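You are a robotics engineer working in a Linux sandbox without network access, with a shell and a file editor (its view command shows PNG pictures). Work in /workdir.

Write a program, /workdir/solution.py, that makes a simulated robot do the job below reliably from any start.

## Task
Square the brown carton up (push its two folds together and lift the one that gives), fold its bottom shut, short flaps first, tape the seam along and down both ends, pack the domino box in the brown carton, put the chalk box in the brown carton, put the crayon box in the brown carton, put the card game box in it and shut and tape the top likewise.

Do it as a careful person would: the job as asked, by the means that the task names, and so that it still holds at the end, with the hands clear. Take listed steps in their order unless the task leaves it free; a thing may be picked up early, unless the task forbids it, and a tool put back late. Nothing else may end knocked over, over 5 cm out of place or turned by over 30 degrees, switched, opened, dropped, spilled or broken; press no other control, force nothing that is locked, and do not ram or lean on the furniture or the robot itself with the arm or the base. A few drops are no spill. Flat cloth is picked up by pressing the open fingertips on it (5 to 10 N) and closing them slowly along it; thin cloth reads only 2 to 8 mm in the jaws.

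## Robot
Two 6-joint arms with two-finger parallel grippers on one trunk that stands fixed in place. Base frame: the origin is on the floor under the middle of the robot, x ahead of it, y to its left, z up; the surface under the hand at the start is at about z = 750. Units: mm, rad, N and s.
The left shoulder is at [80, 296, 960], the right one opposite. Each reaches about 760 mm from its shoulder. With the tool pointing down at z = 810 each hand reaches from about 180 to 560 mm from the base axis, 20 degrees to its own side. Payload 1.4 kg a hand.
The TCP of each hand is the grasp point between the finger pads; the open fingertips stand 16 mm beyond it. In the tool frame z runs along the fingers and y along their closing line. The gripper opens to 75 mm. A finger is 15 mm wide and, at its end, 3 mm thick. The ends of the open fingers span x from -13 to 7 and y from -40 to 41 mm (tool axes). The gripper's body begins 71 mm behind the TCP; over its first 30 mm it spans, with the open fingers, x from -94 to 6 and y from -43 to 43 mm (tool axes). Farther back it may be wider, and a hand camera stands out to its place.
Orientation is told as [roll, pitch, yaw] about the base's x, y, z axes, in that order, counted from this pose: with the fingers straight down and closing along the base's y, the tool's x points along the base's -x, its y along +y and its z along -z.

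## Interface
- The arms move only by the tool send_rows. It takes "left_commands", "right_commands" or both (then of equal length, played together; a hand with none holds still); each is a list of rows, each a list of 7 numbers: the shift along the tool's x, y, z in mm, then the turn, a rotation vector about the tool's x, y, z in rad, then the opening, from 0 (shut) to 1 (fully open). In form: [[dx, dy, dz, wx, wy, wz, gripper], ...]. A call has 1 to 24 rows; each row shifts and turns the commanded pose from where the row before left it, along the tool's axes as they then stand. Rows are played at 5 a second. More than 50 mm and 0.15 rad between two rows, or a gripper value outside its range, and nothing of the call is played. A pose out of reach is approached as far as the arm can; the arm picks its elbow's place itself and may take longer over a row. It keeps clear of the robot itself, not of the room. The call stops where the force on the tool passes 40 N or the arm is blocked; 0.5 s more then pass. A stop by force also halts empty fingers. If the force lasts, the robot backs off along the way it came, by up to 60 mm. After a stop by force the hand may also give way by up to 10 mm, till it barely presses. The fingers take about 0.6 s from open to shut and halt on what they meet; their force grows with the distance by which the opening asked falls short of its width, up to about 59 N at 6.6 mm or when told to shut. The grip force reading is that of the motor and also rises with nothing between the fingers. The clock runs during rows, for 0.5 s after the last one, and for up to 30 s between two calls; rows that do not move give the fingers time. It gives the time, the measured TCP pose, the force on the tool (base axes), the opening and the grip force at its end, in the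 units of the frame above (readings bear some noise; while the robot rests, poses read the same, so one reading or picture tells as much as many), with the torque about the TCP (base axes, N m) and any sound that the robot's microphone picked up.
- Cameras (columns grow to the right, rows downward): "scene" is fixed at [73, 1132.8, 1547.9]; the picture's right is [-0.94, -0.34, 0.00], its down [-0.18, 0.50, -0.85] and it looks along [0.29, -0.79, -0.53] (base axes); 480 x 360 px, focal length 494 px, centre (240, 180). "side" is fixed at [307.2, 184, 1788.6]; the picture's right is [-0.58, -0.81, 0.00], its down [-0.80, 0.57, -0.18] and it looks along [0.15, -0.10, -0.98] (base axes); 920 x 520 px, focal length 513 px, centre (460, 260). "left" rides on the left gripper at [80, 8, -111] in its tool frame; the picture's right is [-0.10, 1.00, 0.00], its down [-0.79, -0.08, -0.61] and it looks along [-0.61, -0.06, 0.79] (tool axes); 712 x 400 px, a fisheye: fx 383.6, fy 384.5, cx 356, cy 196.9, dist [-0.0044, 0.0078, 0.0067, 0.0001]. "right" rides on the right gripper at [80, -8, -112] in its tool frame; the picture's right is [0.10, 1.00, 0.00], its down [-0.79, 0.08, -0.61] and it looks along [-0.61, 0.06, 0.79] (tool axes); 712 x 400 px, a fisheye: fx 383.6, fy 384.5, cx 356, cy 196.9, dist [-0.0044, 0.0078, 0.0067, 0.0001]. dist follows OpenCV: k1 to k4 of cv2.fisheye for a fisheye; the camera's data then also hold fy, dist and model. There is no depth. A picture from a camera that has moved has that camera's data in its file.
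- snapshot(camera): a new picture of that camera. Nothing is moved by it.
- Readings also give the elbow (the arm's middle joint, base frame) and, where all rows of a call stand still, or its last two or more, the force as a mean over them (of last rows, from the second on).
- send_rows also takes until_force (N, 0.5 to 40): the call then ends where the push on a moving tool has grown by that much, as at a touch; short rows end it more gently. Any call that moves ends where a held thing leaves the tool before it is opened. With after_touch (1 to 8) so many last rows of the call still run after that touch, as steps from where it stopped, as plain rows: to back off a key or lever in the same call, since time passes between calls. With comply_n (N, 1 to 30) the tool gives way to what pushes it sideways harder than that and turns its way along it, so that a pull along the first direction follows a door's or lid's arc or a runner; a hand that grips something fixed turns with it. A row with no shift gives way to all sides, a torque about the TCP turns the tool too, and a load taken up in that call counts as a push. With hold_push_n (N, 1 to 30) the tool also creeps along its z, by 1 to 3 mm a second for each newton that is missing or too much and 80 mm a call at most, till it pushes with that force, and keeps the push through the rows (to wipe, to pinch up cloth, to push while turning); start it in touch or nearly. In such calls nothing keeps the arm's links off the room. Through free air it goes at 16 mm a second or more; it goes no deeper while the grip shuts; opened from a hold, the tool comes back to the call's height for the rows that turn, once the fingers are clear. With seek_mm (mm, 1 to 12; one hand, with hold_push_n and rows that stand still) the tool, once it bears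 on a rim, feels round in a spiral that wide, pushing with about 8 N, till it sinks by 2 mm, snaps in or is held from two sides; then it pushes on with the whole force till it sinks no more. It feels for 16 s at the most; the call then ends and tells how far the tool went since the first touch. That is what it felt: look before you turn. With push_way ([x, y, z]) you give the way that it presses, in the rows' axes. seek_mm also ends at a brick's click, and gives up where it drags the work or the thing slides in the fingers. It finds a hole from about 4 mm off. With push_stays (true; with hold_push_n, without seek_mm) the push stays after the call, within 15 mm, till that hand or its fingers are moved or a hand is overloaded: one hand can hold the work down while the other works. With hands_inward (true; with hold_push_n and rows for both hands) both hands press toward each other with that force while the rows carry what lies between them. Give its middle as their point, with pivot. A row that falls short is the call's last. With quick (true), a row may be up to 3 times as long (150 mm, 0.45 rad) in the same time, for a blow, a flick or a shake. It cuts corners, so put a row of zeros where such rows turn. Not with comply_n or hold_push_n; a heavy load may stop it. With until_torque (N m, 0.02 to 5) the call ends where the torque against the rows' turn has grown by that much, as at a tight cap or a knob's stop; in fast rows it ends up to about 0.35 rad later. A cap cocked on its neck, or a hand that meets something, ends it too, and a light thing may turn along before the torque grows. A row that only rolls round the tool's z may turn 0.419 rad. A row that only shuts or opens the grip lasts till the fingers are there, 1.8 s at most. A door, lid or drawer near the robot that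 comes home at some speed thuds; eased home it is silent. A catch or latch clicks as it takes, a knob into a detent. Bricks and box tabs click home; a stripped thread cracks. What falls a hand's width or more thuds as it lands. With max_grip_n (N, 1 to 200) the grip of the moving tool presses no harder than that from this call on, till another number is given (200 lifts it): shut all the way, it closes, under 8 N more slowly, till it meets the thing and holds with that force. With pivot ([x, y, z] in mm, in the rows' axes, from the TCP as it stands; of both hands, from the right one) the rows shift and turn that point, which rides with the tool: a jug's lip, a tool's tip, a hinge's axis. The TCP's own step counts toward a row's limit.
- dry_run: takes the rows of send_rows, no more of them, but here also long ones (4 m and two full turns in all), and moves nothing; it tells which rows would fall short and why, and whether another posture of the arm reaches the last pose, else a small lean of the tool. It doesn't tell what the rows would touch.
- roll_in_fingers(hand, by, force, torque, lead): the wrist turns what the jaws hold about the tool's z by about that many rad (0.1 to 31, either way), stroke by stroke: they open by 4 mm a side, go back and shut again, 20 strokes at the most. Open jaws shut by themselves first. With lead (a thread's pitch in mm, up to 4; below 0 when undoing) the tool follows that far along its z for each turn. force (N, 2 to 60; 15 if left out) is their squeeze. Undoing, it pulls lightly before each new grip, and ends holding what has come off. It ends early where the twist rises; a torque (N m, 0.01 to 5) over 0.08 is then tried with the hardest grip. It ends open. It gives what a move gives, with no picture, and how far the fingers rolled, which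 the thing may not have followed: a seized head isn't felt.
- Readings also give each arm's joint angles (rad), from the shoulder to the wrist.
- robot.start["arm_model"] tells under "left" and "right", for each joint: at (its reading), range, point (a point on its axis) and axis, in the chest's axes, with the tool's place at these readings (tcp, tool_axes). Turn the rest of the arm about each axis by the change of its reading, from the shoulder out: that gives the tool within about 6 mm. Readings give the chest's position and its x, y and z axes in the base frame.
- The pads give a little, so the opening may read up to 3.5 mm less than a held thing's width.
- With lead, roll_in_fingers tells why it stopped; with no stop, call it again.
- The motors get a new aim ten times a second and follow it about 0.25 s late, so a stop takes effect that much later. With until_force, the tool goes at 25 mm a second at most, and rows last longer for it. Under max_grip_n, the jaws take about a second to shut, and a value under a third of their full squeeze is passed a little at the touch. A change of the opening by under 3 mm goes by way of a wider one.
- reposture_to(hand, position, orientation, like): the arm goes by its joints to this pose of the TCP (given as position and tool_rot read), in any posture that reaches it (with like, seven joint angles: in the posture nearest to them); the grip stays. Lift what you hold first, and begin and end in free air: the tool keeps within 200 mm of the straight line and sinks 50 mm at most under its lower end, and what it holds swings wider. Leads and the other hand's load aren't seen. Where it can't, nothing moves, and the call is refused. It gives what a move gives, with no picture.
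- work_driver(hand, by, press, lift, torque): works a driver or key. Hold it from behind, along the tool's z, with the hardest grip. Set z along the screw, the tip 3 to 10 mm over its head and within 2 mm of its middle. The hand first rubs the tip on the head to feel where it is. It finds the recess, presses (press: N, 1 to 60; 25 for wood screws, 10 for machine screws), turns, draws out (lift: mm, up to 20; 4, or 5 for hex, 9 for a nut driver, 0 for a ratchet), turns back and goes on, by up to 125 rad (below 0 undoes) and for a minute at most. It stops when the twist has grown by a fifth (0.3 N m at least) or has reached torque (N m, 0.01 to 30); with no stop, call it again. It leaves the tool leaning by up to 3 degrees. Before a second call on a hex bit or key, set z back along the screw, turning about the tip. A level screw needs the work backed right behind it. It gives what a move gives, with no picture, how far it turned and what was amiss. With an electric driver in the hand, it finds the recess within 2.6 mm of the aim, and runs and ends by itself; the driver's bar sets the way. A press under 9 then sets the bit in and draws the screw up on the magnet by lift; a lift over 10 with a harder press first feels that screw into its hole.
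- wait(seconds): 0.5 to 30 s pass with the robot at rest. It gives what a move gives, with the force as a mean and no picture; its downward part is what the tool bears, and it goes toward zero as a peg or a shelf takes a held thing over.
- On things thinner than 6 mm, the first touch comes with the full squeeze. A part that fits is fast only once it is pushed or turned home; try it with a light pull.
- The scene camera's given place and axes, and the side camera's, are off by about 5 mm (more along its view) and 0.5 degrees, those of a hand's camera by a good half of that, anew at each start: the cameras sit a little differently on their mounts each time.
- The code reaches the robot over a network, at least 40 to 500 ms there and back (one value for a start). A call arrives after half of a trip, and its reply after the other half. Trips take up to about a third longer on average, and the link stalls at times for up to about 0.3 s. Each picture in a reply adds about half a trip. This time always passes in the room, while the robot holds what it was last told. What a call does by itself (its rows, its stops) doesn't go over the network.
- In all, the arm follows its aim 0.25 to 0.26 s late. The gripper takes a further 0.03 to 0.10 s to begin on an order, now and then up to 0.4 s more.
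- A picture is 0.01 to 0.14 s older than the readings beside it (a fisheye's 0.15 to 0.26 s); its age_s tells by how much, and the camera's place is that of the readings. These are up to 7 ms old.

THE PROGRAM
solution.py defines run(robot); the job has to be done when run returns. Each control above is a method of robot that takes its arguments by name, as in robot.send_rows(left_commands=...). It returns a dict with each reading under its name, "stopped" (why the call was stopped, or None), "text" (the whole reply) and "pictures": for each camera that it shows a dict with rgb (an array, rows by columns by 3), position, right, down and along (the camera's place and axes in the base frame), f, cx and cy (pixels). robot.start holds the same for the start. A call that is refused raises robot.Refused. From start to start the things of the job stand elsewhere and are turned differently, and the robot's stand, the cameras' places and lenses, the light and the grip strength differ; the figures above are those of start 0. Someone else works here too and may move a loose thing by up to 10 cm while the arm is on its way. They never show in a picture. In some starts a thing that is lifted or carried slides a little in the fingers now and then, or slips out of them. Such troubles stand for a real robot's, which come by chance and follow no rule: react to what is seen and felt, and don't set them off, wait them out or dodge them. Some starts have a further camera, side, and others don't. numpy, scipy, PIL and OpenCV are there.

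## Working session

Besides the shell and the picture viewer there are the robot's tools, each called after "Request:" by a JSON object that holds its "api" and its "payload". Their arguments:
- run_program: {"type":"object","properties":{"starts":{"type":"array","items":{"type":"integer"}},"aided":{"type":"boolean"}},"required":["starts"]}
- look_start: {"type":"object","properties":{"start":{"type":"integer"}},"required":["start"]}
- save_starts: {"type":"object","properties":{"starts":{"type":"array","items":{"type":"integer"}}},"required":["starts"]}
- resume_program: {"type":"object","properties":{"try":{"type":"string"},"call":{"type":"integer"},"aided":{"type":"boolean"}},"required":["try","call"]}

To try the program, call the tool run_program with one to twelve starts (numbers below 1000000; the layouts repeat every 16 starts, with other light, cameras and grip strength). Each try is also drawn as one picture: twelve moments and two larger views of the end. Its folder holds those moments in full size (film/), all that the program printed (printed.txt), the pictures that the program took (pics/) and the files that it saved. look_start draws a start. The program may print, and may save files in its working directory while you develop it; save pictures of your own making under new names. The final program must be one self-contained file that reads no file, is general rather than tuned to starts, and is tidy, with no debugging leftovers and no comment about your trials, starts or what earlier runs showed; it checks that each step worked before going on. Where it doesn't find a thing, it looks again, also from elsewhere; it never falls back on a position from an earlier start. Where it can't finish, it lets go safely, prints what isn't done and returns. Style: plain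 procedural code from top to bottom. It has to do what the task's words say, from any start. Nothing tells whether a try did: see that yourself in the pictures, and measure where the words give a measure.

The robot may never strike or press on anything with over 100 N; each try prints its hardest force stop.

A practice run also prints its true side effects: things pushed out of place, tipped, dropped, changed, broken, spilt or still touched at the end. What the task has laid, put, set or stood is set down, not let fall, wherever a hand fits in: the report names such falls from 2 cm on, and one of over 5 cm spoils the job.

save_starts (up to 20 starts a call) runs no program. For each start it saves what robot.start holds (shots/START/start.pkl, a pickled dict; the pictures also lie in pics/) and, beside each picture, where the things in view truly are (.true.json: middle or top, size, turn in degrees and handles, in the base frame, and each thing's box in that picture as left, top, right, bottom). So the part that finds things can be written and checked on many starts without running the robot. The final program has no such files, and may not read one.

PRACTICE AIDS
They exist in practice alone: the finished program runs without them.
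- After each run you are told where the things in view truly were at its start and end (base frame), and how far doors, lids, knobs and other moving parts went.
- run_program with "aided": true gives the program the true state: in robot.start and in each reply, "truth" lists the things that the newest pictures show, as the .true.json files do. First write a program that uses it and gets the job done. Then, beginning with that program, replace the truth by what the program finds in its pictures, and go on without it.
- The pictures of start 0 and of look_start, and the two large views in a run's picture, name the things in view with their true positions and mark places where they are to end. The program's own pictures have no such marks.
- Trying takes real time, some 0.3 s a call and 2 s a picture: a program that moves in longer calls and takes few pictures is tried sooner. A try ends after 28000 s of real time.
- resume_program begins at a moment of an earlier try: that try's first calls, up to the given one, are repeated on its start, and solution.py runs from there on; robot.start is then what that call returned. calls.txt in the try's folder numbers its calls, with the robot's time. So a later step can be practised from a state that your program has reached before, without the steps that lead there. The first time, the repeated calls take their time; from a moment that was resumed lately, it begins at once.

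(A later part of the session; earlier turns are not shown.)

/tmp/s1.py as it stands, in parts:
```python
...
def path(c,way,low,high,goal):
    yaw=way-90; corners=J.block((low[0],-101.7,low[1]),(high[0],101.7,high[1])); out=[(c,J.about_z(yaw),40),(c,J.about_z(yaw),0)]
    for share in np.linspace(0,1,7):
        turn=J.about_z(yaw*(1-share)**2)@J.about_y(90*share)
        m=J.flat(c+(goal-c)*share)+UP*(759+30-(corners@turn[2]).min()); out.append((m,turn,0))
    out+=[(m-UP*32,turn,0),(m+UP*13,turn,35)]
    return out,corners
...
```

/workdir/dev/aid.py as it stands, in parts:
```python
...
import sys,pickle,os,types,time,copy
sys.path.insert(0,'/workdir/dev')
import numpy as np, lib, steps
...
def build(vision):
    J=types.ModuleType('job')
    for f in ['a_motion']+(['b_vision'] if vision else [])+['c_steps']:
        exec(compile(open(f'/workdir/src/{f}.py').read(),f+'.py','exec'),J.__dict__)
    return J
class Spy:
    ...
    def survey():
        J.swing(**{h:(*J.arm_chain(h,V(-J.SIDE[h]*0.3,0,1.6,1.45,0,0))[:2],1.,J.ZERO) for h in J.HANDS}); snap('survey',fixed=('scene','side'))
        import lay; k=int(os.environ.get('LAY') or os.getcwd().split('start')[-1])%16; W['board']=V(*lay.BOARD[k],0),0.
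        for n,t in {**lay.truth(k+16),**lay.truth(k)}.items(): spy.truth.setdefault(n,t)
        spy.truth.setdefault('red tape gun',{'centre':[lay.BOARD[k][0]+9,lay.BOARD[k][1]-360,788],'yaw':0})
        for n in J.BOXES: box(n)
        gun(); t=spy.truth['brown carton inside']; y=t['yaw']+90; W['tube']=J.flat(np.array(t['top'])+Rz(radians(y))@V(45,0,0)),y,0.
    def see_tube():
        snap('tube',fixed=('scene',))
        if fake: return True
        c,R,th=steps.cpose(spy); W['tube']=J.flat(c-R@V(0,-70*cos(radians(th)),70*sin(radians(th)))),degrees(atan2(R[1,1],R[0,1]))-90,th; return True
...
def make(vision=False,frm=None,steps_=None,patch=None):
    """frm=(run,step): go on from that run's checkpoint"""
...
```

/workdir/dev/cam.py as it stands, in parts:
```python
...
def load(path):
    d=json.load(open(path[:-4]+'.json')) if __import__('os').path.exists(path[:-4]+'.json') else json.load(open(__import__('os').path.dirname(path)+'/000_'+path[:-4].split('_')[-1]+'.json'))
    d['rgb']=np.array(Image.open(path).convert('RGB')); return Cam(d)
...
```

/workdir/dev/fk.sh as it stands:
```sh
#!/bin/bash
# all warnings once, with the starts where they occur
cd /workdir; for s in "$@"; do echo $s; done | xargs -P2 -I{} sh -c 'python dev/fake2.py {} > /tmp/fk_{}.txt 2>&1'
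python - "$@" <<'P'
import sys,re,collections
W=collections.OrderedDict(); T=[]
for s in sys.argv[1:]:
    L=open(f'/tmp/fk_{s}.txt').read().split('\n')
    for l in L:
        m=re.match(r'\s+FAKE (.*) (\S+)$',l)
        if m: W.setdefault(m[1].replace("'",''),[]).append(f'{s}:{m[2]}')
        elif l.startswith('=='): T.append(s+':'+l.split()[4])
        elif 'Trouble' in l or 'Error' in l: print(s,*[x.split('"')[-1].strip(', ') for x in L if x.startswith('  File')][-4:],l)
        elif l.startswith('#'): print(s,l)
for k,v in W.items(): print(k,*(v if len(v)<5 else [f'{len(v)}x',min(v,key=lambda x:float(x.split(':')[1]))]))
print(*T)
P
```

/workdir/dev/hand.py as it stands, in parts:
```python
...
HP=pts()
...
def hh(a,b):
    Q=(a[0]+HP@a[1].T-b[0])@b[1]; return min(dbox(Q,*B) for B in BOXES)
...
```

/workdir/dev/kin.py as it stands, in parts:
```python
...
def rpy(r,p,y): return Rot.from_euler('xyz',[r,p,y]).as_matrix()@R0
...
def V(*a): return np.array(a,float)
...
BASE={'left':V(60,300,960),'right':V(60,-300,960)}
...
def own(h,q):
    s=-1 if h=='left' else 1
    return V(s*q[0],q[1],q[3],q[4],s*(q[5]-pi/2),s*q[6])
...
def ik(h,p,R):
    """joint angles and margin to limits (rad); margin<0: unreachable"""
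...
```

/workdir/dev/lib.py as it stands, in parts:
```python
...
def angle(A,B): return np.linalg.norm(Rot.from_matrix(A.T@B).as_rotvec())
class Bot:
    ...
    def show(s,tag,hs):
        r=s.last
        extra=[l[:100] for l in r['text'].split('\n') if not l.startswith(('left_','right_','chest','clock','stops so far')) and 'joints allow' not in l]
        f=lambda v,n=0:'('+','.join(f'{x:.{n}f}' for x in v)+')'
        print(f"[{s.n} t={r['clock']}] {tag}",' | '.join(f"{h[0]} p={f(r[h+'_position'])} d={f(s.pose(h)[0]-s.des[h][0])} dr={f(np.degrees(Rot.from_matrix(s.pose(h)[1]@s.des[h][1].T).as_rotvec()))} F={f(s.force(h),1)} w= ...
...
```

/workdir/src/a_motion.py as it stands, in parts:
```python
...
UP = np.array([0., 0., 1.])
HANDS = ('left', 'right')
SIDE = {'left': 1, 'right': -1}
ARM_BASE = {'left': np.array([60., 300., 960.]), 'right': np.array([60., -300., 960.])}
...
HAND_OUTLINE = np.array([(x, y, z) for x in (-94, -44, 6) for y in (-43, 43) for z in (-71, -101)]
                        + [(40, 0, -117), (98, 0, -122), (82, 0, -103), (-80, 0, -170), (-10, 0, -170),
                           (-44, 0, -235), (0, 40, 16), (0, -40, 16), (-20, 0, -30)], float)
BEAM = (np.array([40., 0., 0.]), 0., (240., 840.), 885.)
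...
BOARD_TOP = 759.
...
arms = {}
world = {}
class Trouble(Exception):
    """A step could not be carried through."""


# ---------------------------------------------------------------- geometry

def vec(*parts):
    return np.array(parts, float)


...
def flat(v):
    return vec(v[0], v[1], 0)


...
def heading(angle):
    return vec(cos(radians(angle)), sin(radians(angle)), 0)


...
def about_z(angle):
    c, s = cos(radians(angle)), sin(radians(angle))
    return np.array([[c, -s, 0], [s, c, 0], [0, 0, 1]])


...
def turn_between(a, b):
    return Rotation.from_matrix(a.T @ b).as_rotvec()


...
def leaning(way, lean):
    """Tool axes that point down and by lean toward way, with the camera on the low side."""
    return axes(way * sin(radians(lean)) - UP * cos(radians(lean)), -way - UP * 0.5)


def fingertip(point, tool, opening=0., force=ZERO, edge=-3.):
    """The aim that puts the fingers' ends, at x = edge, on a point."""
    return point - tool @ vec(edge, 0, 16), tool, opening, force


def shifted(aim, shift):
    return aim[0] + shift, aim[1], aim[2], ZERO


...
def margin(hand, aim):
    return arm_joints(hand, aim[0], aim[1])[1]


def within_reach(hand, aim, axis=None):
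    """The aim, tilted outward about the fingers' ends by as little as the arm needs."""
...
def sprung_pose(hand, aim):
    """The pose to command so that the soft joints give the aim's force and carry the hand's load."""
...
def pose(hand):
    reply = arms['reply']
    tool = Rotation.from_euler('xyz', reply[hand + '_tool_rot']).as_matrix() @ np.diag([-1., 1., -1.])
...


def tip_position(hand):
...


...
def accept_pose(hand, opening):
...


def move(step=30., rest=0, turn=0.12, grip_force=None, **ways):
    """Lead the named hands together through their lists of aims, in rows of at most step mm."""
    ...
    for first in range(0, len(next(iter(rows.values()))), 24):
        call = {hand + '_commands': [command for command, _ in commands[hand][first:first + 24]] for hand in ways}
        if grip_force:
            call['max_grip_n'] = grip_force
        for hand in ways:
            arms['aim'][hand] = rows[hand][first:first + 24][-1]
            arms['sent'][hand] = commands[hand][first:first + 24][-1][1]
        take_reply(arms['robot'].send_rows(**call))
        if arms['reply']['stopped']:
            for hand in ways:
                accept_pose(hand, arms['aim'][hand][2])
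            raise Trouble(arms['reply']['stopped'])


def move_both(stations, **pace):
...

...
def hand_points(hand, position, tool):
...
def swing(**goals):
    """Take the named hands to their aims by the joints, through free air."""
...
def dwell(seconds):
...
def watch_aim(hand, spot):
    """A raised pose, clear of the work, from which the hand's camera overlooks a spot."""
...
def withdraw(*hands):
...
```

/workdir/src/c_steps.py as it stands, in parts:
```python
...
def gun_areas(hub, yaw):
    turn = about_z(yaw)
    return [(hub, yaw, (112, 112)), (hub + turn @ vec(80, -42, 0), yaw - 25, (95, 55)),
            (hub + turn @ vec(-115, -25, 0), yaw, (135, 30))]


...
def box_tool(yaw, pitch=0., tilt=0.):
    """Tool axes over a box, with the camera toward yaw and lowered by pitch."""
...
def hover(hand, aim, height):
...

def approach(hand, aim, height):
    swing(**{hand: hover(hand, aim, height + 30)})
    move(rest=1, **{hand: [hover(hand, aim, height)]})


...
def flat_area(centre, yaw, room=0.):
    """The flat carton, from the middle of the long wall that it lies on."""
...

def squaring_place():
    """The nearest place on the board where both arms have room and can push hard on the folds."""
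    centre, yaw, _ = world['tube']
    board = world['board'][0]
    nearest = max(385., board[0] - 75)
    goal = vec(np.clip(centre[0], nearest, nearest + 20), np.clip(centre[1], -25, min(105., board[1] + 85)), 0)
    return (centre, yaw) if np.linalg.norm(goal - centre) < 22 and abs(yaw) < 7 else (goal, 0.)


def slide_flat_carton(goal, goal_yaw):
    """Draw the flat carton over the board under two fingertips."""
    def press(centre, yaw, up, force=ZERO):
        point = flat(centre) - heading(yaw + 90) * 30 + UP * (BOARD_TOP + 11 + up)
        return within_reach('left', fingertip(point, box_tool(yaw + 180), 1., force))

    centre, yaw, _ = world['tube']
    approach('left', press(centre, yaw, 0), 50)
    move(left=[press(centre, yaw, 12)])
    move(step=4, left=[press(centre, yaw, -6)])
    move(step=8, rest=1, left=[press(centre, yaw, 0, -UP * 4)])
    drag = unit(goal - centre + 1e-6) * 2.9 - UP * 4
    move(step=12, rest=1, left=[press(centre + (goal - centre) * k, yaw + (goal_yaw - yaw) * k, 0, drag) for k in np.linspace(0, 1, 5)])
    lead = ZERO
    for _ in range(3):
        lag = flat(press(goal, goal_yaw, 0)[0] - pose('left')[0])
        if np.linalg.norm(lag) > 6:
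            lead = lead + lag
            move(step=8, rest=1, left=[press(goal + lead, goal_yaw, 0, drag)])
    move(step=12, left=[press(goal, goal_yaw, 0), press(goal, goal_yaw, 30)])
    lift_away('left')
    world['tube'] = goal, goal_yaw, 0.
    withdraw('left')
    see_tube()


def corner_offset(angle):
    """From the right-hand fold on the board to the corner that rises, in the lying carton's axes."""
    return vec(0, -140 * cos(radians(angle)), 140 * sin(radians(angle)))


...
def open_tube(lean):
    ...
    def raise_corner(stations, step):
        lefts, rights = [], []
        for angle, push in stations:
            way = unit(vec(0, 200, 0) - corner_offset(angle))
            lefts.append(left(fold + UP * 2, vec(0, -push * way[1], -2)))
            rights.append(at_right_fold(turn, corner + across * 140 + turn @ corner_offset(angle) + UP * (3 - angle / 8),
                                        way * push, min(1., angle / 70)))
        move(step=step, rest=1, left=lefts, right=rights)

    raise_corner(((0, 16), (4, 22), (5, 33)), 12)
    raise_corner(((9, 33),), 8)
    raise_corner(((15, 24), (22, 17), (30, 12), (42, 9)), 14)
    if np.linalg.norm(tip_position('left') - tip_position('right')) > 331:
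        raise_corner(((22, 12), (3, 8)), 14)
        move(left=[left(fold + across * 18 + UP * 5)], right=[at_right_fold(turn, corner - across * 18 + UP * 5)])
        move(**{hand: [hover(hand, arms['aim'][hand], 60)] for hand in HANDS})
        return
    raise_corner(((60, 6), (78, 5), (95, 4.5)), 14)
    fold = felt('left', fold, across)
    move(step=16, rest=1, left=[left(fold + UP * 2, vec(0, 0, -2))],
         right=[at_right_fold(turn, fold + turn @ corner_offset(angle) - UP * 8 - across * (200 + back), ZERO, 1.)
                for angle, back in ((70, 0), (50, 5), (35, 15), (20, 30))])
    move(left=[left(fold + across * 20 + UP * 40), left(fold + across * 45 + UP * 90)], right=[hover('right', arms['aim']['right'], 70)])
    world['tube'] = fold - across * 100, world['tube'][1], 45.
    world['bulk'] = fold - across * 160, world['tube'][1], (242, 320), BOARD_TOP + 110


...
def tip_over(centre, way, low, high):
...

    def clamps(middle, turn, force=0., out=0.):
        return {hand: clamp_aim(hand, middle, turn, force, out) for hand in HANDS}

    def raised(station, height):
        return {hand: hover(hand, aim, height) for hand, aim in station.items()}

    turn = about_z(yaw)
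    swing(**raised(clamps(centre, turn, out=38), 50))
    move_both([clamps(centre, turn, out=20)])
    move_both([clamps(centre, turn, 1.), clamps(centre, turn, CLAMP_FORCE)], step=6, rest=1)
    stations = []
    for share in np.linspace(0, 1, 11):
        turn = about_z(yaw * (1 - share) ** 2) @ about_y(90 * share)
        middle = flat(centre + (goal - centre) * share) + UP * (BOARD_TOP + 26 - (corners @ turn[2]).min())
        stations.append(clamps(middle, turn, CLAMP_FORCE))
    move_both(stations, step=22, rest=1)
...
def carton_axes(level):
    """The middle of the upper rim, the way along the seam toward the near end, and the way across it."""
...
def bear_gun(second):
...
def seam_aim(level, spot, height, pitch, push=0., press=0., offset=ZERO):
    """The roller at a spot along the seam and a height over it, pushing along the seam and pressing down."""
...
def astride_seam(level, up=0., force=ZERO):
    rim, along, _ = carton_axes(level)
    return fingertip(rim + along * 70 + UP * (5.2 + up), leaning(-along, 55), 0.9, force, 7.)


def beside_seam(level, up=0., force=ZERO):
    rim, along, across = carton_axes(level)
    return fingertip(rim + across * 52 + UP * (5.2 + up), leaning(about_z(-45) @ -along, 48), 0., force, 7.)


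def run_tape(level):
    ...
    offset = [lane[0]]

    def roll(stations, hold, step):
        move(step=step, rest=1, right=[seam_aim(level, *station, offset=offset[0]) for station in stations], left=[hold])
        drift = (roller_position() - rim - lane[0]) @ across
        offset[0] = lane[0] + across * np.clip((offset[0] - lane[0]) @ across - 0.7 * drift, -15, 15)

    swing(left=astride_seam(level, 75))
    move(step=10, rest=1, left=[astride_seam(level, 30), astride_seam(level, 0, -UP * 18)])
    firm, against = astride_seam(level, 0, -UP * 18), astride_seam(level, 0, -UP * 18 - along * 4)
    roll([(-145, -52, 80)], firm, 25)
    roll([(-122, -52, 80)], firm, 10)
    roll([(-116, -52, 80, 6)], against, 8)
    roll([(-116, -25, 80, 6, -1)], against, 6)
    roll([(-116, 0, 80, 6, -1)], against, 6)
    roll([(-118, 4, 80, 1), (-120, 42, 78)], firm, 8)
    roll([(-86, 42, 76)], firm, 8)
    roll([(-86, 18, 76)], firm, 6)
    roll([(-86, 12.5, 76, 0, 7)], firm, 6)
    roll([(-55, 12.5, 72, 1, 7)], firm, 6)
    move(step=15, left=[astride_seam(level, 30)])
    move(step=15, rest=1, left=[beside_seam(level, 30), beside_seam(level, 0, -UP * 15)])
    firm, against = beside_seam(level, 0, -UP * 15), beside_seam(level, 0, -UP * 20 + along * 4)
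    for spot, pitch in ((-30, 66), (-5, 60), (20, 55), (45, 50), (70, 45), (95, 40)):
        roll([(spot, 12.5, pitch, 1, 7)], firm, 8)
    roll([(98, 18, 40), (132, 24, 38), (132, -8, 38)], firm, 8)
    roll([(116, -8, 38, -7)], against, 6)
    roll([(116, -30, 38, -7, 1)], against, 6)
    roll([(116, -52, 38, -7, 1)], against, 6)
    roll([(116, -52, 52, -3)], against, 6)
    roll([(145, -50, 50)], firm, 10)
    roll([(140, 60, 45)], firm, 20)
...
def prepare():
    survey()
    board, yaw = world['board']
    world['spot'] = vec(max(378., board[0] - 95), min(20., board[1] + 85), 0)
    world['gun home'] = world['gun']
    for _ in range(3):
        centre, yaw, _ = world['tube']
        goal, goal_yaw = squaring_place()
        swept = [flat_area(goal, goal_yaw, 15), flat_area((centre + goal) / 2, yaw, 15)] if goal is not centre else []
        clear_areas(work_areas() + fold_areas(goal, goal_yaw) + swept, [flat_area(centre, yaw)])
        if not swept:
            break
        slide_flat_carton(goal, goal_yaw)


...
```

```bash
cd /workdir; cat > solution.py <<'P'
import sys; sys.path.insert(0,'/workdir/dev')
import aid, numpy as np
from kin import *
def patch(J,spy):
    def test():
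        J.NOSNAP=1; J.survey(); J.world['spot']=V(378,20,0); J.withdraw('right')
        c=V(400,20,771); EX={}
        class W:
            def send_rows(s,**k): return spy.send_rows(**k,**EX)
            def wait(s,**k): return spy.wait(**k)
        J.arms['robot']=W()
        def info():
            r=J.arms['reply']; p,R=J.pose('left'); s=J.arms['sent']['left']
            return 'd',(p-J.arms['aim']['left'][0]).round(),'lag',np.linalg.norm(s[0]-p).round(),'rot',np.linalg.norm(J.turn_between(R,s[1])).round(2),r['left_wrist_force'],[l[:230] for l in r['text'].split('\n') if not l.startswith(('left_','right_','chest','clock','stops so'))]
        def down(A): J.swing(left=A(50,0)); J.move(left=[A(12,0)]); J.move(step=4,left=[A(-3,0)])
        w=J.heading(-40); A=lambda up,F:J.fingertip(c+J.UP*up,J.leaning(w,55),0.5,-J.UP*F,7.)
        for mode in ('hold','stay','back','comply','until','short'):
            down(A)
            try:
                if mode in('hold','stay'):
                    J.move(step=20,left=[A(0,11)]); EX.update(hold_push_n=17,push_way=[float(x) for x in -J.arms['sent']['left'][1][2]])
                    if mode=='stay': EX['push_stays']=True
                    J.move(step=20,rest=1,left=[A(0,18)])
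                if mode=='back': J.move(step=20,left=[A(0,22),A(0,18)])
                if mode=='comply': EX['comply_n']=30; J.move(step=20,rest=1,left=[A(0,18)])
                if mode=='until': EX['until_force']=40; J.move(step=20,rest=1,left=[A(0,18)])
                if mode=='short': J.move(step=48,left=[A(0,18)])
                EX.clear(); print(mode,*info())
                for dz in (20,-20):
                    J.move(rest=1,right=[J.shifted(J.arms['aim']['right'],J.UP*dz)])
                print('  right only',*info())
                J.move(rest=1,left=[A(0,18)]); print('  left still',*info())
            except J.Trouble as e: print(mode,'|',str(e)[:50])
            except Exception as e: print(mode,'refused',str(e)[:200])
            EX.clear(); J.move(step=40,left=[A(0,0),A(40,0)]); J.dwell(0.5); print('   after',*info()[:4]); J.accept_pose('left',0.5)
    J.STEPS=[test]
run=aid.make(patch=patch)
P
```

```text
(no output)
```

Request:
{"api": "run_program", "payload": {"starts": [14]}}

```text
start 14: the program ran to its end; ended at 68 s after 40 calls; force stops 0; side effects: none; picture: runs/047_start14/film.png
truly, at the start (base frame, mm): domino box middle [502.0, 206.0, 777.0], turned 116.0 degrees; brown carton inside top [345.0, 30.0, 832.0], turned -90.0 degrees; chalk box middle [300.0, -275.0, 774.0], turned 2.0 degrees; crayon box middle [313.0, 296.0, 773.0], turned -127.0 degrees; card game box middle [499.0, -278.0, 771.0], turned -105.0 degrees; brown carton back bottom flap middle [304.0, -110.0, 770.0], turned to 0.0 degrees (shut 90.0, open 0.0); brown carton left bottom flap middle [308.0, 60.0, 767.0], turned to 0.0 degrees (shut 90.0, open 0.0); brown carton back wall middle [390.0, -110.0, 770.0], turned to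 178.0 degrees (shut 90.0, open 0.0); brown carton left wall middle [390.0, 60.0, 767.0], turned to 2.0 degrees (shut 90.0, open 0.0); brown carton front bottom flap middle [304.0, 30.0, 761.0], turned to 0.0 degrees (shut 90.0, open 0.0); black work board middle [390.0, -40.0, 754.0], turned -90.0 degrees; brown carton back top flap middle [476.0, -110.0, 770.0], turned to 0.0 degrees (shut 90.0, open 0.0); brown carton left top flap middle [472.0, 60.0, 767.0], turned to 0.0 degrees (shut 90.0, open 0.0); brown carton front top flap middle [476.0, 30.0, 761.0], turned to 0.0 degrees (shut 90.0, open 0.0); base tier left door middle [368.0, 434.0, 871.0], turned to 0.0 degrees (shut 0.0, open 150.0); red tape gun middle [398.0, -400.0, 788.0], turned 0.0 degrees
truly, at the end (base frame, mm): domino box middle [502.0, 206.0, 777.0], turned 116.0 degrees; brown carton inside top [345.0, 30.0, 832.0], turned -90.0 degrees; chalk box middle [300.0, -275.0, 774.0], turned 2.0 degrees; crayon box middle [313.0, 296.0, 773.0], turned -127.0 degrees; card game box middle [499.0, -278.0, 771.0], turned -105.0 degrees; brown carton left wall middle [390.0, 60.0, 767.0], turned to 2.0 degrees (shut 90.0, open 0.0); brown carton left bottom flap middle [307.0, 60.0, 767.0], turned to 0.2 degrees (shut 90.0, open 0.0); black work board middle [390.0, -40.0, 754.0], turned -90.0 degrees; brown carton front bottom flap middle [303.0, 30.0, 761.0], turned to 0.1 degrees (shut 90.0, open 0.0); brown carton left top flap middle [472.0, 60.0, 767.0], turned to 0.0 degrees (shut 90.0, open 0.0); brown carton front top flap middle [476.0, 30.0, 761.0], turned to 0.0 degrees (shut 90.0, open 0.0); brown carton back wall middle [390.0, -110.0, 770.0], turned to 178.0 degrees (shut 90.0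, open 0.0); brown carton back bottom flap middle [303.0, -110.0, 770.0], turned to 0.0 degrees (shut 90.0, open 0.0); brown carton back top flap middle [476.0, -110.0, 770.0], turned to 0.0 degrees (shut 90.0, open 0.0); carton leaflet middle [708.0, 35.0, 883.0], turned -89.0 degrees; base tier left door middle [368.0, 434.0, 871.0], turned to 0.0 degrees (shut 0.0, open 150.0)
truly, parts that move: brown carton back bottom flap turns from 90 (shut) to 0 (open) degrees: 0 at the start, 0 to 0 on the way, 0 at the end; brown carton left bottom flap turns from 90 (shut) to 0 (open) degrees: 0 at the start, 0 to 0.2 on the way, 0.2 at the end; brown carton back wall turns from 90 (shut) to 0 (open) degrees: 178 at the start, 178 to 178 on the way, 178 at the end; brown carton left wall turns from 90 (shut) to 0 (open) degrees: 2 at the start, 2 to 2 on the way, 2 at the end; brown carton front bottom flap turns from 90 (shut) to 0 (open) degrees: 0 at the start, 0 to 0.1 on the way, 0.1 at the end; brown carton back top flap turns from 90 (shut) to 0 (open) degrees: 0 at the start, 0 to 0 on the way, 0 at the end; brown carton left top flap turns from 90 (shut) to 0 (open) degrees: 0 at the start, 0 to 0 on the way, 0 at the end; brown carton front top flap turns from 90 (shut) to 0 (open) degrees: 0 at the start, 0 to 0 on the way, 0 at the end
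step 0 call 0 t 0.0 
hold | stopped in row 4 (left hand): the arm was blocked 
   after d [ -6.   6. -12.] lag 15.0
stay | stopped in row 4 (left hand): the arm was blocked 
   after d [ -9.   8. -14.] lag 19.0
back | stopped in row 11 (left hand): the arm was blocked
   after d [ -9.   8. -14.] lag 18.0
comply | stopped in row 8 (left hand): the arm was blocked 
   after d [ -9.   8. -13.] lag 18.0
until | stopped in row 8 (left hand): the arm was blocked 
   after d [ -6.   6. -11.] lag 14.0
short | stopped in row 4 (left hand): the arm was blocked 
   after d [-6.  7. -9.] lag 13.0
step 1 call 40 t 67.5
```

```bash
cd /workdir; cat > /tmp/a.py <<'P'
import sys,glob; sys.path.insert(0,'/workdir/dev')
import pickle, numpy as np
from kin import *
import lib
np.set_printoptions(precision=0,suppress=True)
seen=set()
for f in sorted(glob.glob('runs/0[0-3]*/log.pkl')):
    L=pickle.load(open(f,'rb')); prev=None
    for e in L:
        if 'left_position' not in e: continue
        for h in BASE:
            p=np.array(e[h+'_position']); R=rpy(*e[h+'_tool_rot']); c=e['cmd'][h]; lag=np.linalg.norm(c[0]-p)
            if lag>88 and (h,tuple(p)) not in seen and prev is not None and f[5:8] in('034','033','030','029','027'):
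                seen.add((h,tuple(p)))
                t=own(h,e[h+'_joint angles']); tc,_=ik(h,*c)
                print(f[5:8],e['n'],h[0],'lag',round(lag),c[0]-p,'rot',round(lib.angle(R,c[1]),2),'F',np.array(e[h+'_wrist_force']),'dq',(tc-t)*100 if tc is not None else None,'moved',round(np.linalg.norm(p-prev[h+'_position'])),'cmd',round(np.linalg.norm(c[0]-prev['cmd'][h][0])),'z',R[:,2]*100)
        prev=e
P
python /tmp/a.py | head -50
```

```text
027 5 l lag 90 [-15. -75.  48.] rot 0.35 F [ 0. 28.  2.] dq [-12.  -0.  -2.  -9.  32. -10.] moved 6 cmd 90 z [ -1. -64. -76.]
027 5 r lag 124 [ -1. 117.  40.] rot 0.48 F [  0. -28.   1.] dq [ 12.  -1.  -3. -13. -44.  11.] moved 11 cmd 125 z [  6.  15. -99.]
027 6 r lag 123 [ -4. 116.  41.] rot 0.47 F [  1. -26.   1.] dq [ 12.  -2.  -1. -13. -43.  10.] moved 5 cmd 6 z [  7.  15. -99.]
027 7 r lag 122 [ -6. 115.  38.] rot 0.47 F [  1. -27.   2.] dq [ 12.  -1.  -2. -14. -43.  11.] moved 14 cmd 12 z [ 11.  15. -98.]
030 85 l lag 96 [-45.  50. -68.] rot 0.35 F [-0.  0. 15.] dq [ 0.  6.  7. 21.  7.  1.] moved 5 cmd 34 z [ 73. -31. -61.]
030 86 l lag 96 [-45.  51. -68.] rot 0.35 F [ 0. -0. 14.] dq [ 0.  6.  7. 21.  7.  0.] moved 0 cmd 0 z [ 73. -31. -60.]
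030 87 l lag 96 [-45.  51. -68.] rot 0.35 F [-0.  0. 14.] dq [ 0.  6.  7. 21.  7.  0.] moved 0 cmd 0 z [ 73. -31. -60.]
030 89 l lag 97 [-46.  51. -68.] rot 0.35 F [-1.  0. 15.] dq [ 0.  6.  7. 22.  7.  0.] moved 1 cmd 0 z [ 74. -31. -60.]
030 91 l lag 98 [-46.  52. -69.] rot 0.36 F [-1.  1. 15.] dq [ 0.  6.  7. 22.  7.  0.] moved 1 cmd 0 z [ 74. -31. -60.]
033 88 l lag 96 [-46.  51. -68.] rot 0.35 F [ 0. -0. 14.] dq [ 0.  6.  7. 21.  7.  0.] moved 0 cmd 0 z [ 73. -31. -60.]
033 89 l lag 109 [-54.  60. -74.] rot 0.4 F [-0. -0. 15.] dq [ 0.  6.  8. 25.  8.  0.] moved 5 cmd 16 z [ 73. -31. -60.]
033 90 l lag 94 [-44.  48. -67.] rot 0.34 F [-1. -0. 14.] dq [ 0.  6.  6. 21.  6.  0.] moved 4 cmd 20 z [ 74. -31. -59.]
033 91 l lag 95 [-45.  49. -69.] rot 0.35 F [-2.  1. 14.] dq [ 0.  7.  6. 21.  6.  0.] moved 2 cmd 0 z [ 75. -32. -59.]
033 92 l lag 96 [-45.  49. -69.] rot 0.35 F [-2.  1. 14.] dq [ 0.  7.  6. 21.  6.  0.] moved 0 cmd 0 z [ 75. -32. -59.]
033 93 l lag 110 [-56.  59. -75.] rot 0.41 F [ 0.  0. 16.] dq [-0.  7.  7. 27.  8. -0.] moved 4 cmd 20 z [ 74. -31. -60.]
033 94 l lag 110 [-56.  59. -75.] rot 0.41 F [ 1.  1. 16.] dq [-0.  7.  7. 26.  8. -0.] moved 0 cmd 0 z [ 74. -31. -60.]
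033 95 l lag 110 [-56.  59. -75.] rot 0.41 F [-0.  0. 16.] dq [-0.  7.  7. 26.  8. -0.] moved 0 cmd 0 z [ 74. -31. -60.]
033 98 l lag 95 [-44.  36. -76.] rot 0.32 F [-4.  2. 18.] dq [ 0. 10.  7. 15. -5.  2.] moved 94 cmd 119 z [ 27. -69. -67.]
033 99 l lag 95 [-41.  39. -77.] rot 0.32 F [-4.  0. 19.] dq [ 0. 10.  7. 15. -8.  2.] moved 4 cmd 0 z [ 25. -70. -67.]
033 103 l lag 102 [-43.  54. -76.] rot 0.36 F [-2. -0. 22.] dq [  1.  10.   7.  17. -14.   2.] moved 7 cmd 30 z [ 17. -70. -70.]
033 104 l lag 119 [-66.  60. -80.] rot 0.45 F [ 1. -1. 22.] dq [  1.  10.   9.  24. -13.   1.] moved 1 cmd 25 z [ 16. -70. -69.]
033 105 l lag 119 [-66.  60. -79.] rot 0.45 F [ 2. -1. 22.] dq [  1.  10.   9.  24. -13.   1.] moved 0 cmd 0 z [ 16. -70. -69.]
033 106 l lag 119 [-66.  60. -79.] rot 0.45 F [ 2. -1. 22.] dq [  1.  10.   9.  24. -13.   1.] moved 0 cmd 0 z [ 16. -70. -69.]
033 107 l lag 110 [-54.  57. -77.] rot 0.4 F [-1. -1. 22.] dq [  1.  10.   9.  20. -14.   1.] moved 1 cmd 13 z [ 16. -70. -70.]
033 108 l lag 110 [-55.  57. -77.] rot 0.4 F [-0.  0. 21.] dq [  1.  10.   9.  20. -14.   1.] moved 1 cmd 0 z [ 16. -70. -70.]
033 109 l lag 110 [-55.  56. -77.] rot 0.4 F [ 0. -0. 20.] dq [  1.  10.   9.  20. -14.   1.] moved 1 cmd 0 z [ 16. -70. -70.]
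033 110 l lag 103 [-43.  53. -77.] rot 0.37 F [-1. -1. 22.] dq [  1.  10.   7.  17. -14.   2.] moved 2 cmd 13 z [ 17. -70. -69.]
033 111 l lag 103 [-44.  53. -77.] rot 0.37 F [-1. -1. 20.] dq [  1.  10.   7.  17. -14.   2.] moved 0 cmd 0 z [ 17. -70. -69.]
034 90 l lag 94 [-44.  48. -68.] rot 0.34 F [-1.  0. 14.] dq [ 0.  6.  6. 21.  6. -0.] moved 5 cmd 20 z [ 74. -31. -59.]
034 91 l lag 96 [-45.  49. -70.] rot 0.35 F [-1.  1. 14.] dq [ 0.  7.  6. 22.  6. -0.] moved 2 cmd 0 z [ 75. -32. -58.]
034 92 l lag 109 [-56.  58. -74.] rot 0.4 F [ 0.  0. 14.] dq [-0.  7.  7. 26.  8. -0.] moved 6 cmd 20 z [ 74. -31. -60.]
034 93 l lag 109 [-55.  58. -74.] rot 0.4 F [ 0.  1. 15.] dq [-0.  7.  7. 26.  8. -0.] moved 1 cmd 0 z [ 74. -31. -60.]
034 94 l lag 109 [-55.  58. -74.] rot 0.4 F [ 0. -0. 14.] dq [-0.  7.  7. 26.  8. -0.] moved 0 cmd 0 z [ 74. -31. -60.]
034 96 l lag 109 [-55.  58. -74.] rot 0.4 F [ 0.  0. 15.] dq [-0.  7.  7. 26.  8. -0.] moved 0 cmd 0 z [ 74. -31. -60.]
034 104 l lag 112 [-67.  47. -77.] rot 0.41 F [-1.  2. 17.] dq [-0.  9.  8. 23. -8. -0.] moved 5 cmd 30 z [ 26. -67. -69.]
034 105 l lag 123 [-80.  53. -78.] rot 0.47 F [ 1. -2. 19.] dq [-1. 10.  9. 27. -8. -0.] moved 11 cmd 25 z [ 22. -68. -70.]
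034 106 l lag 123 [-80.  53. -78.] rot 0.47 F [ 1.  0. 20.] dq [-1. 10.  9. 27. -8. -0.] moved 0 cmd 0 z [ 22. -68. -70.]
034 107 l lag 123 [-80.  53. -78.] rot 0.47 F [ 1. -0. 19.] dq [-1. 10.  9. 27. -8. -0.] moved 0 cmd 0 z [ 22. -68. -70.]
034 108 l lag 115 [-69.  50. -77.] rot 0.42 F [ 0. -0. 18.] dq [-0. 10.  8. 24. -9.  0.] moved 1 cmd 13 z [ 22. -68. -70.]
034 109 l lag 115 [-69.  50. -77.] rot 0.43 F [-0.  0. 19.] dq [-0. 10.  8. 24. -9.  0.] moved 0 cmd 0 z [ 23. -68. -70.]
034 110 l lag 115 [-69.  50. -77.] rot 0.43 F [ 0.  0. 19.] dq [-0. 10.  8. 24. -9.  0.] moved 0 cmd 0 z [ 23. -68. -70.]
034 111 l lag 110 [-63.  49. -76.] rot 0.4 F [ 0. -0. 16.] dq [-0.  9.  8. 23. -9.  0.] moved 7 cmd 13 z [ 24. -68. -69.]
```

```bash
cd /workdir; cat dev/hand.py; cat > /tmp/a.py <<'P'
import sys; sys.path.insert(0,'/workdir/dev')
import aid, pickle, numpy as np, hand as Hd
from kin import *
J=aid.build(False); J.arms['load']={'left':None,'right':None}; J.arms['held']={'left':[],'right':[]}
m=pickle.load(open(f'runs/044_start14/marks.pkl','rb'))[4]; J.world.update(m['world'])
J.bear_gun(True)
for lv in (880,J.UPRIGHT_Z):
  rim,along,_=J.carton_axes(lv)
  for lean in (30,35,40,45,55):
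    a=J.fingertip(rim + along * 70 + J.UP * 5.2, J.leaning(-along, lean), 0.9, -J.UP*17, 7.)
    lag=np.linalg.norm(J.sprung_pose('left',a)[0]-a[0]); L=a[0]+Hd.HP@a[1].T; out=[]
    for st in ((-86,42,76),(-55,12.5,72)):
        g=J.seam_aim(lv,*st); G=g[0]+J.arms['held']['right']@g[1].T
        G=np.vstack([np.linspace(G[i],G[j],8) for i in range(len(G)) for j in range(i)])
        out+=[round(Hd.hh(a[:2],g[:2])),round(np.linalg.norm(L[:,None]-G,axis=2).min())]
    up=J.shifted(a,J.UP*30); out.append(round(Hd.hh(up[:2],g[:2])))
    print(lv,lean,round(lag),round(J.margin('left',a),2),round(J.margin('left',J.shifted(a,J.UP*75)),2),out)
for h in J.HANDS: print(J.watch_aim(h,V(378,20,0))[0])
P
python /tmp/a.py
```

```text
from lib import *
BOXES=[((-94,-43,-101),(6,43,-71)),((-78,-32,-240),(-14,32,-101)),((-18,-11,-135),(98,11,-105)),((-50,-14,-71),(7,14,-30)),((-94,-20,-71),(7,20,-55))]
def pts():
    P=[]
    for lo,hi in BOXES:
        g=[np.linspace(a,b,max(2,int((b-a)/22)+1)) for a,b in zip(lo,hi)]
        P+=[(x,y,z) for x in g[0] for y in g[1] for z in g[2]]
    return np.array(P)
HP=pts()
def dbox(Q,lo,hi):
    d=np.maximum(np.array(lo)-Q,Q-np.array(hi)); return (np.linalg.norm(np.maximum(d,0),axis=1)+np.minimum(d.max(1),0)).min()
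def hh(a,b):
    Q=(a[0]+HP@a[1].T-b[0])@b[1]; return min(dbox(Q,*B) for B in BOXES)
def poke(tipp,d,lean,roll):
    R=frame(d*sin(radians(lean))-UP*cos(radians(lean)),x=-d-UP*0.5*(lean>5))@Rz(radians(roll)); return tip(R,tipp),R
880 30 75 0.91 0.61 [114, 84, 64, 39, 41]
880 35 85 0.95 0.72 [120, 93, 68, 49, 48]
880 40 96 0.85 0.84 [129, 102, 75, 59, 58]
880 45 107 0.75 0.95 [139, 112, 85, 70, 64]
880 55 126 0.55 0.81 [155, 132, 101, 90, 81]
811.3 30 79 0.86 0.88 [114, 84, 64, 39, 41]
811.3 35 89 0.75 0.97 [120, 93, 68, 49, 48]
811.3 40 99 0.65 0.87 [129, 102, 75, 59, 58]
811.3 45 109 0.55 0.77 [139, 112, 85, 70, 64]
811.3 55 126 0.36 0.57 [155, 132, 101, 90, 81]
[ 252.9  130.1 1119.2]
[ 241.2 -117.7 1119.2]
```

```bash
cd /workdir; python - <<'P'
s=open('src/a_motion.py').read()
s=s.replace("""        if arms['reply']['stopped']:
            for hand in ways:
                accept_pose(hand, arms['aim'][hand][2])
            raise Trouble(arms['reply']['stopped'])
""","""        if arms['reply']['stopped'] or 'out of reach' in arms['reply']['text']:
            for hand in ways:
                accept_pose(hand, arms['aim'][hand][2])
            raise Stopped(arms['reply']['stopped'] or 'an arm fell short')
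""")
s=s.replace('''    """A step could not be carried through."""
''','''    """A step could not be carried through."""


class Stopped(Trouble):
    """The robot ended a move by itself."""
''')
s+='''

def make_way(hand, spot):
    """Turn the other arm aside if it stands where this one has to reach."""
    other = HANDS[hand == 'left']
    line = np.linspace(ARM_BASE[hand], spot, 12)[:, :2]

    def room(aim):
        return np.linalg.norm(hand_points(other, *aim[:2])[:, None, :2] - line, axis=2).min()

    if room(arms['aim'][other]) < 130:
        aims = [watch_aim(other, ARM_BASE[other] + heading(SIDE[hand] * turn)) for turn in (40, 30, 20, 10, 0)]
        swing(**{other: next((aim for aim in aims if room(aim) > 140), aims[-1])})
'''
s=s.replace("""                        + [(40, 0, -117), (98, 0, -122), (82, 0, -103), (-80, 0, -170), (-10, 0, -170),
                           (-44, 0, -235), (0, 40, 16), (0, -40, 16), (-20, 0, -30)], float)""","""                        + [(x, y, z) for x, z in ((98, -105), (98, -135), (-94, -55), (-50, -30)) for y in (-14, 14)]
                        + [(40, 0, -117), (-80, 0, -170), (-10, 0, -170), (-44, 0, -235), (0, 40, 16), (0, -40, 16)], float)""")
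open('src/a_motion.py','w').write(s)
s=open('src/c_steps.py').read()
s=s.replace("""def approach(hand, aim, height):
    swing(""","""def approach(hand, aim, height):
    make_way(hand, aim[0])
    swing(""")
a=s.index("def slide_flat_carton"); b=s.index("def corner_offset")
s=s[:a]+'''def at_folds(centre, yaw, out=0., up=2., push=0., press=0.):
    """Upright shut fingers of both hands at the flat carton's two folds."""
    across = heading(yaw + 90)
    return {hand: within_reach(hand, fingertip(flat(centre) + across * (SIDE[hand] * (173 + out) - 70) + UP * (BOARD_TOP + up),
                                               box_tool(yaw + 180), 0., -across * SIDE[hand] * push - UP * press), -across)
            for hand in HANDS}


def hover_both(station, height):
    return {hand: hover(hand, aim, height) for hand, aim in station.items()}


def slide_flat_carton(goal, goal_yaw):
    """Take the flat carton lightly between its folds and draw it over the board."""
    for _ in range(3):
        expected, yaw, _ = world['tube']
        swing(**hover_both(at_folds(expected, yaw, 18), 110))
        see_tube()
        if np.linalg.norm(world['tube'][0] - expected) < 25:
            break
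    centre, yaw, _ = world['tube']
    move_both([at_folds(centre, yaw, 18, up) for up in (50, 17)], step=25)
    move_both([at_folds(centre, yaw, 18, -4)], step=3.5)
    move_both([at_folds(centre, yaw, push=3, press=1.5), at_folds(centre, yaw, push=7, press=1)], step=6, rest=1)
    move_both([at_folds(centre + (goal - centre) * share, yaw + (goal_yaw - yaw) * share, up=5, push=7)
               for share in np.linspace(0, 1, 5)], step=10, rest=2)
    move_both([at_folds(goal, goal_yaw, up=4), at_folds(goal, goal_yaw, 14, 10)], step=12)
    move_both([hover_both(at_folds(goal, goal_yaw, 18), 90)])
    world['tube'] = goal, goal_yaw, 0.
    withdraw(*HANDS)
    see_tube()


'''+s[b:]
s=s.replace("""    def raised(station, height):
        return {hand: hover(hand, aim, height) for hand, aim in station.items()}

""","").replace("raised(clamps","hover_both(clamps")
s=s.replace("""    raise_corner(((0, 16), (4, 22), (5, 33)), 12)
    raise_corner(((9, 33),), 8)
    raise_corner(((15, 24), (22, 17), (30, 12), (42, 9)), 14)
    if np.linalg.norm(tip_position('left') - tip_position('right')) > 331:
        raise_corner(((22, 12), (3, 8)), 14)
""","""    try:
        raise_corner(((0, 16), (4, 22), (5, 33)), 12)
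        raise_corner(((9, 33),), 8)
        raise_corner(((15, 24), (22, 17), (30, 12), (42, 9)), 14)
        opened = np.linalg.norm(tip_position('left') - tip_position('right')) < 331
        if not opened:
            raise_corner(((22, 12), (3, 8)), 14)
    except Stopped:
        opened = False
    if not opened:
""")
s=s.replace("""    turn = about_z(yaw)
    swing(**hover_both(clamps(centre, turn, out=38), 50))""","""    while abs(yaw) > 4 and margin('right', clamps(centre, about_z(yaw), out=38)['right']) < 0.08:
        yaw *= 0.8
    turn = about_z(yaw)
    swing(**hover_both(clamps(centre, turn, out=38), 50))""")
s=s.replace("leaning(-along, 55), 0.9","leaning(-along, 38), 0.9")
s=s.replace("""        move(step=step, rest=1, right=[seam_aim(level, *station, offset=offset[0]) for station in stations], left=[hold])
""","""        holding = {} if hold is arms['hold'] else {'left': [hold]}
        arms['hold'] = hold
        move(step=step, rest=1, right=[seam_aim(level, *station, offset=offset[0]) for station in stations], **holding)
""")
s=s.replace("""    move(step=10, rest=1, left=[astride_seam(level, 30), astride_seam(level, 0, -UP * 18)])
    firm, against = astride_seam(level, 0, -UP * 18), astride_seam(level, 0, -UP * 18 - along * 4)
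""","""    firm, against = astride_seam(level, 0, -UP * 17), astride_seam(level, 0, -UP * 18 - along * 4)
    move(step=10, rest=1, left=[astride_seam(level, 30), firm])
    arms['hold'] = firm
""")
s=s.replace("""    move(step=15, rest=1, left=[beside_seam(level, 30), beside_seam(level, 0, -UP * 15)])
    firm, against = beside_seam(level, 0, -UP * 15), beside_seam(level, 0, -UP * 20 + along * 4)
""","""    firm, against = beside_seam(level, 0, -UP * 15), beside_seam(level, 0, -UP * 18 + along * 4)
    move(step=15, rest=1, left=[beside_seam(level, 30), firm])
    arms['hold'] = firm
""")
s=s.replace("leaning(about_z(-45) @ -along, 48)","leaning(about_z(-45) @ -along, 46)")
s=s.replace("""        swept = [flat_area(goal, goal_yaw, 15), flat_area((centre + goal) / 2, yaw, 15)] if goal is not centre else []
""","""        swept = swept_areas(goal, goal_yaw) if goal is not centre else []
""")
s=s.replace('''def squaring_place():''','''def swept_areas(goal, goal_yaw):
    """Where the flat carton and the fingers pass on its way to a goal."""
    start, start_yaw, _ = world['tube']
    places = [(start + (goal - start) * share, start_yaw + (goal_yaw - start_yaw) * share) for share in (0, 0.5, 1)]
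    return ([flat_area(*place, 12) for place in places[1:]]
            + [(centre + about_z(yaw) @ vec(8, side * 190 - 70, 0), yaw, (60, 44)) for centre, yaw in places for side in (1, -1)])


def squaring_place():''')
open('src/c_steps.py','w').write(s)
P
printf "import sys; sys.path.insert(0,'/workdir/dev')\nimport aid\nrun=aid.make()\n" > solution.py; time dev/fk.sh $(seq 0 15) 2>&1 | grep -v "hand-hand.*fold_"
```

```text
11 line 109, in run line 798, in pack line 778, in pack_box line 146, in pick_box job.Trouble: the card game box could not be gripped
low left [approach:78, move_box_clear:189] 0:-1
low right [approach:78, move_box_clear:189] 0:0
low right [lift_away:82, move_box_clear:194] 8x 2:-5
carton left [tip_over:427, stand_bottom_up:447] 16x 0:-7
carton right [turn_crosswise:461, repeat:557] 16x 0:-1
domino box left [open_tube:312, square_up:388] 1:-3 6:-2
chalk box right [tip_over:428, turn_upright:476] 1:-10
low left [lift_away:82, move_box_clear:194] 4:-5
gun0 right [tip_over:428, stand_bottom_up:447] 4:-7
beam right [pick_box:135, pack_box:778] 5:0 8:0 13:0 15:-2
beam right [set_jaws:370, pick_box:136] 5:0 8:0 13:0 15:-2
beam right [pick_box:137, pack_box:778] 5:0 8:0 13:0 15:-5
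beam right [approach:78, pick_box:127] 15:-5
beam right [pick_box:134, pack_box:778] 15:-5
beam right [lift_away:82, pack_box:780] 15:-5
0:761 1:675 2:759 3:756 4:739 5:738 6:760 7:735 8:717 9:719 10:753 11:560 12:733 13:718 14:695 15:714
real	1m35.971s
user	2m58.419s
sys	0m7.472s
```

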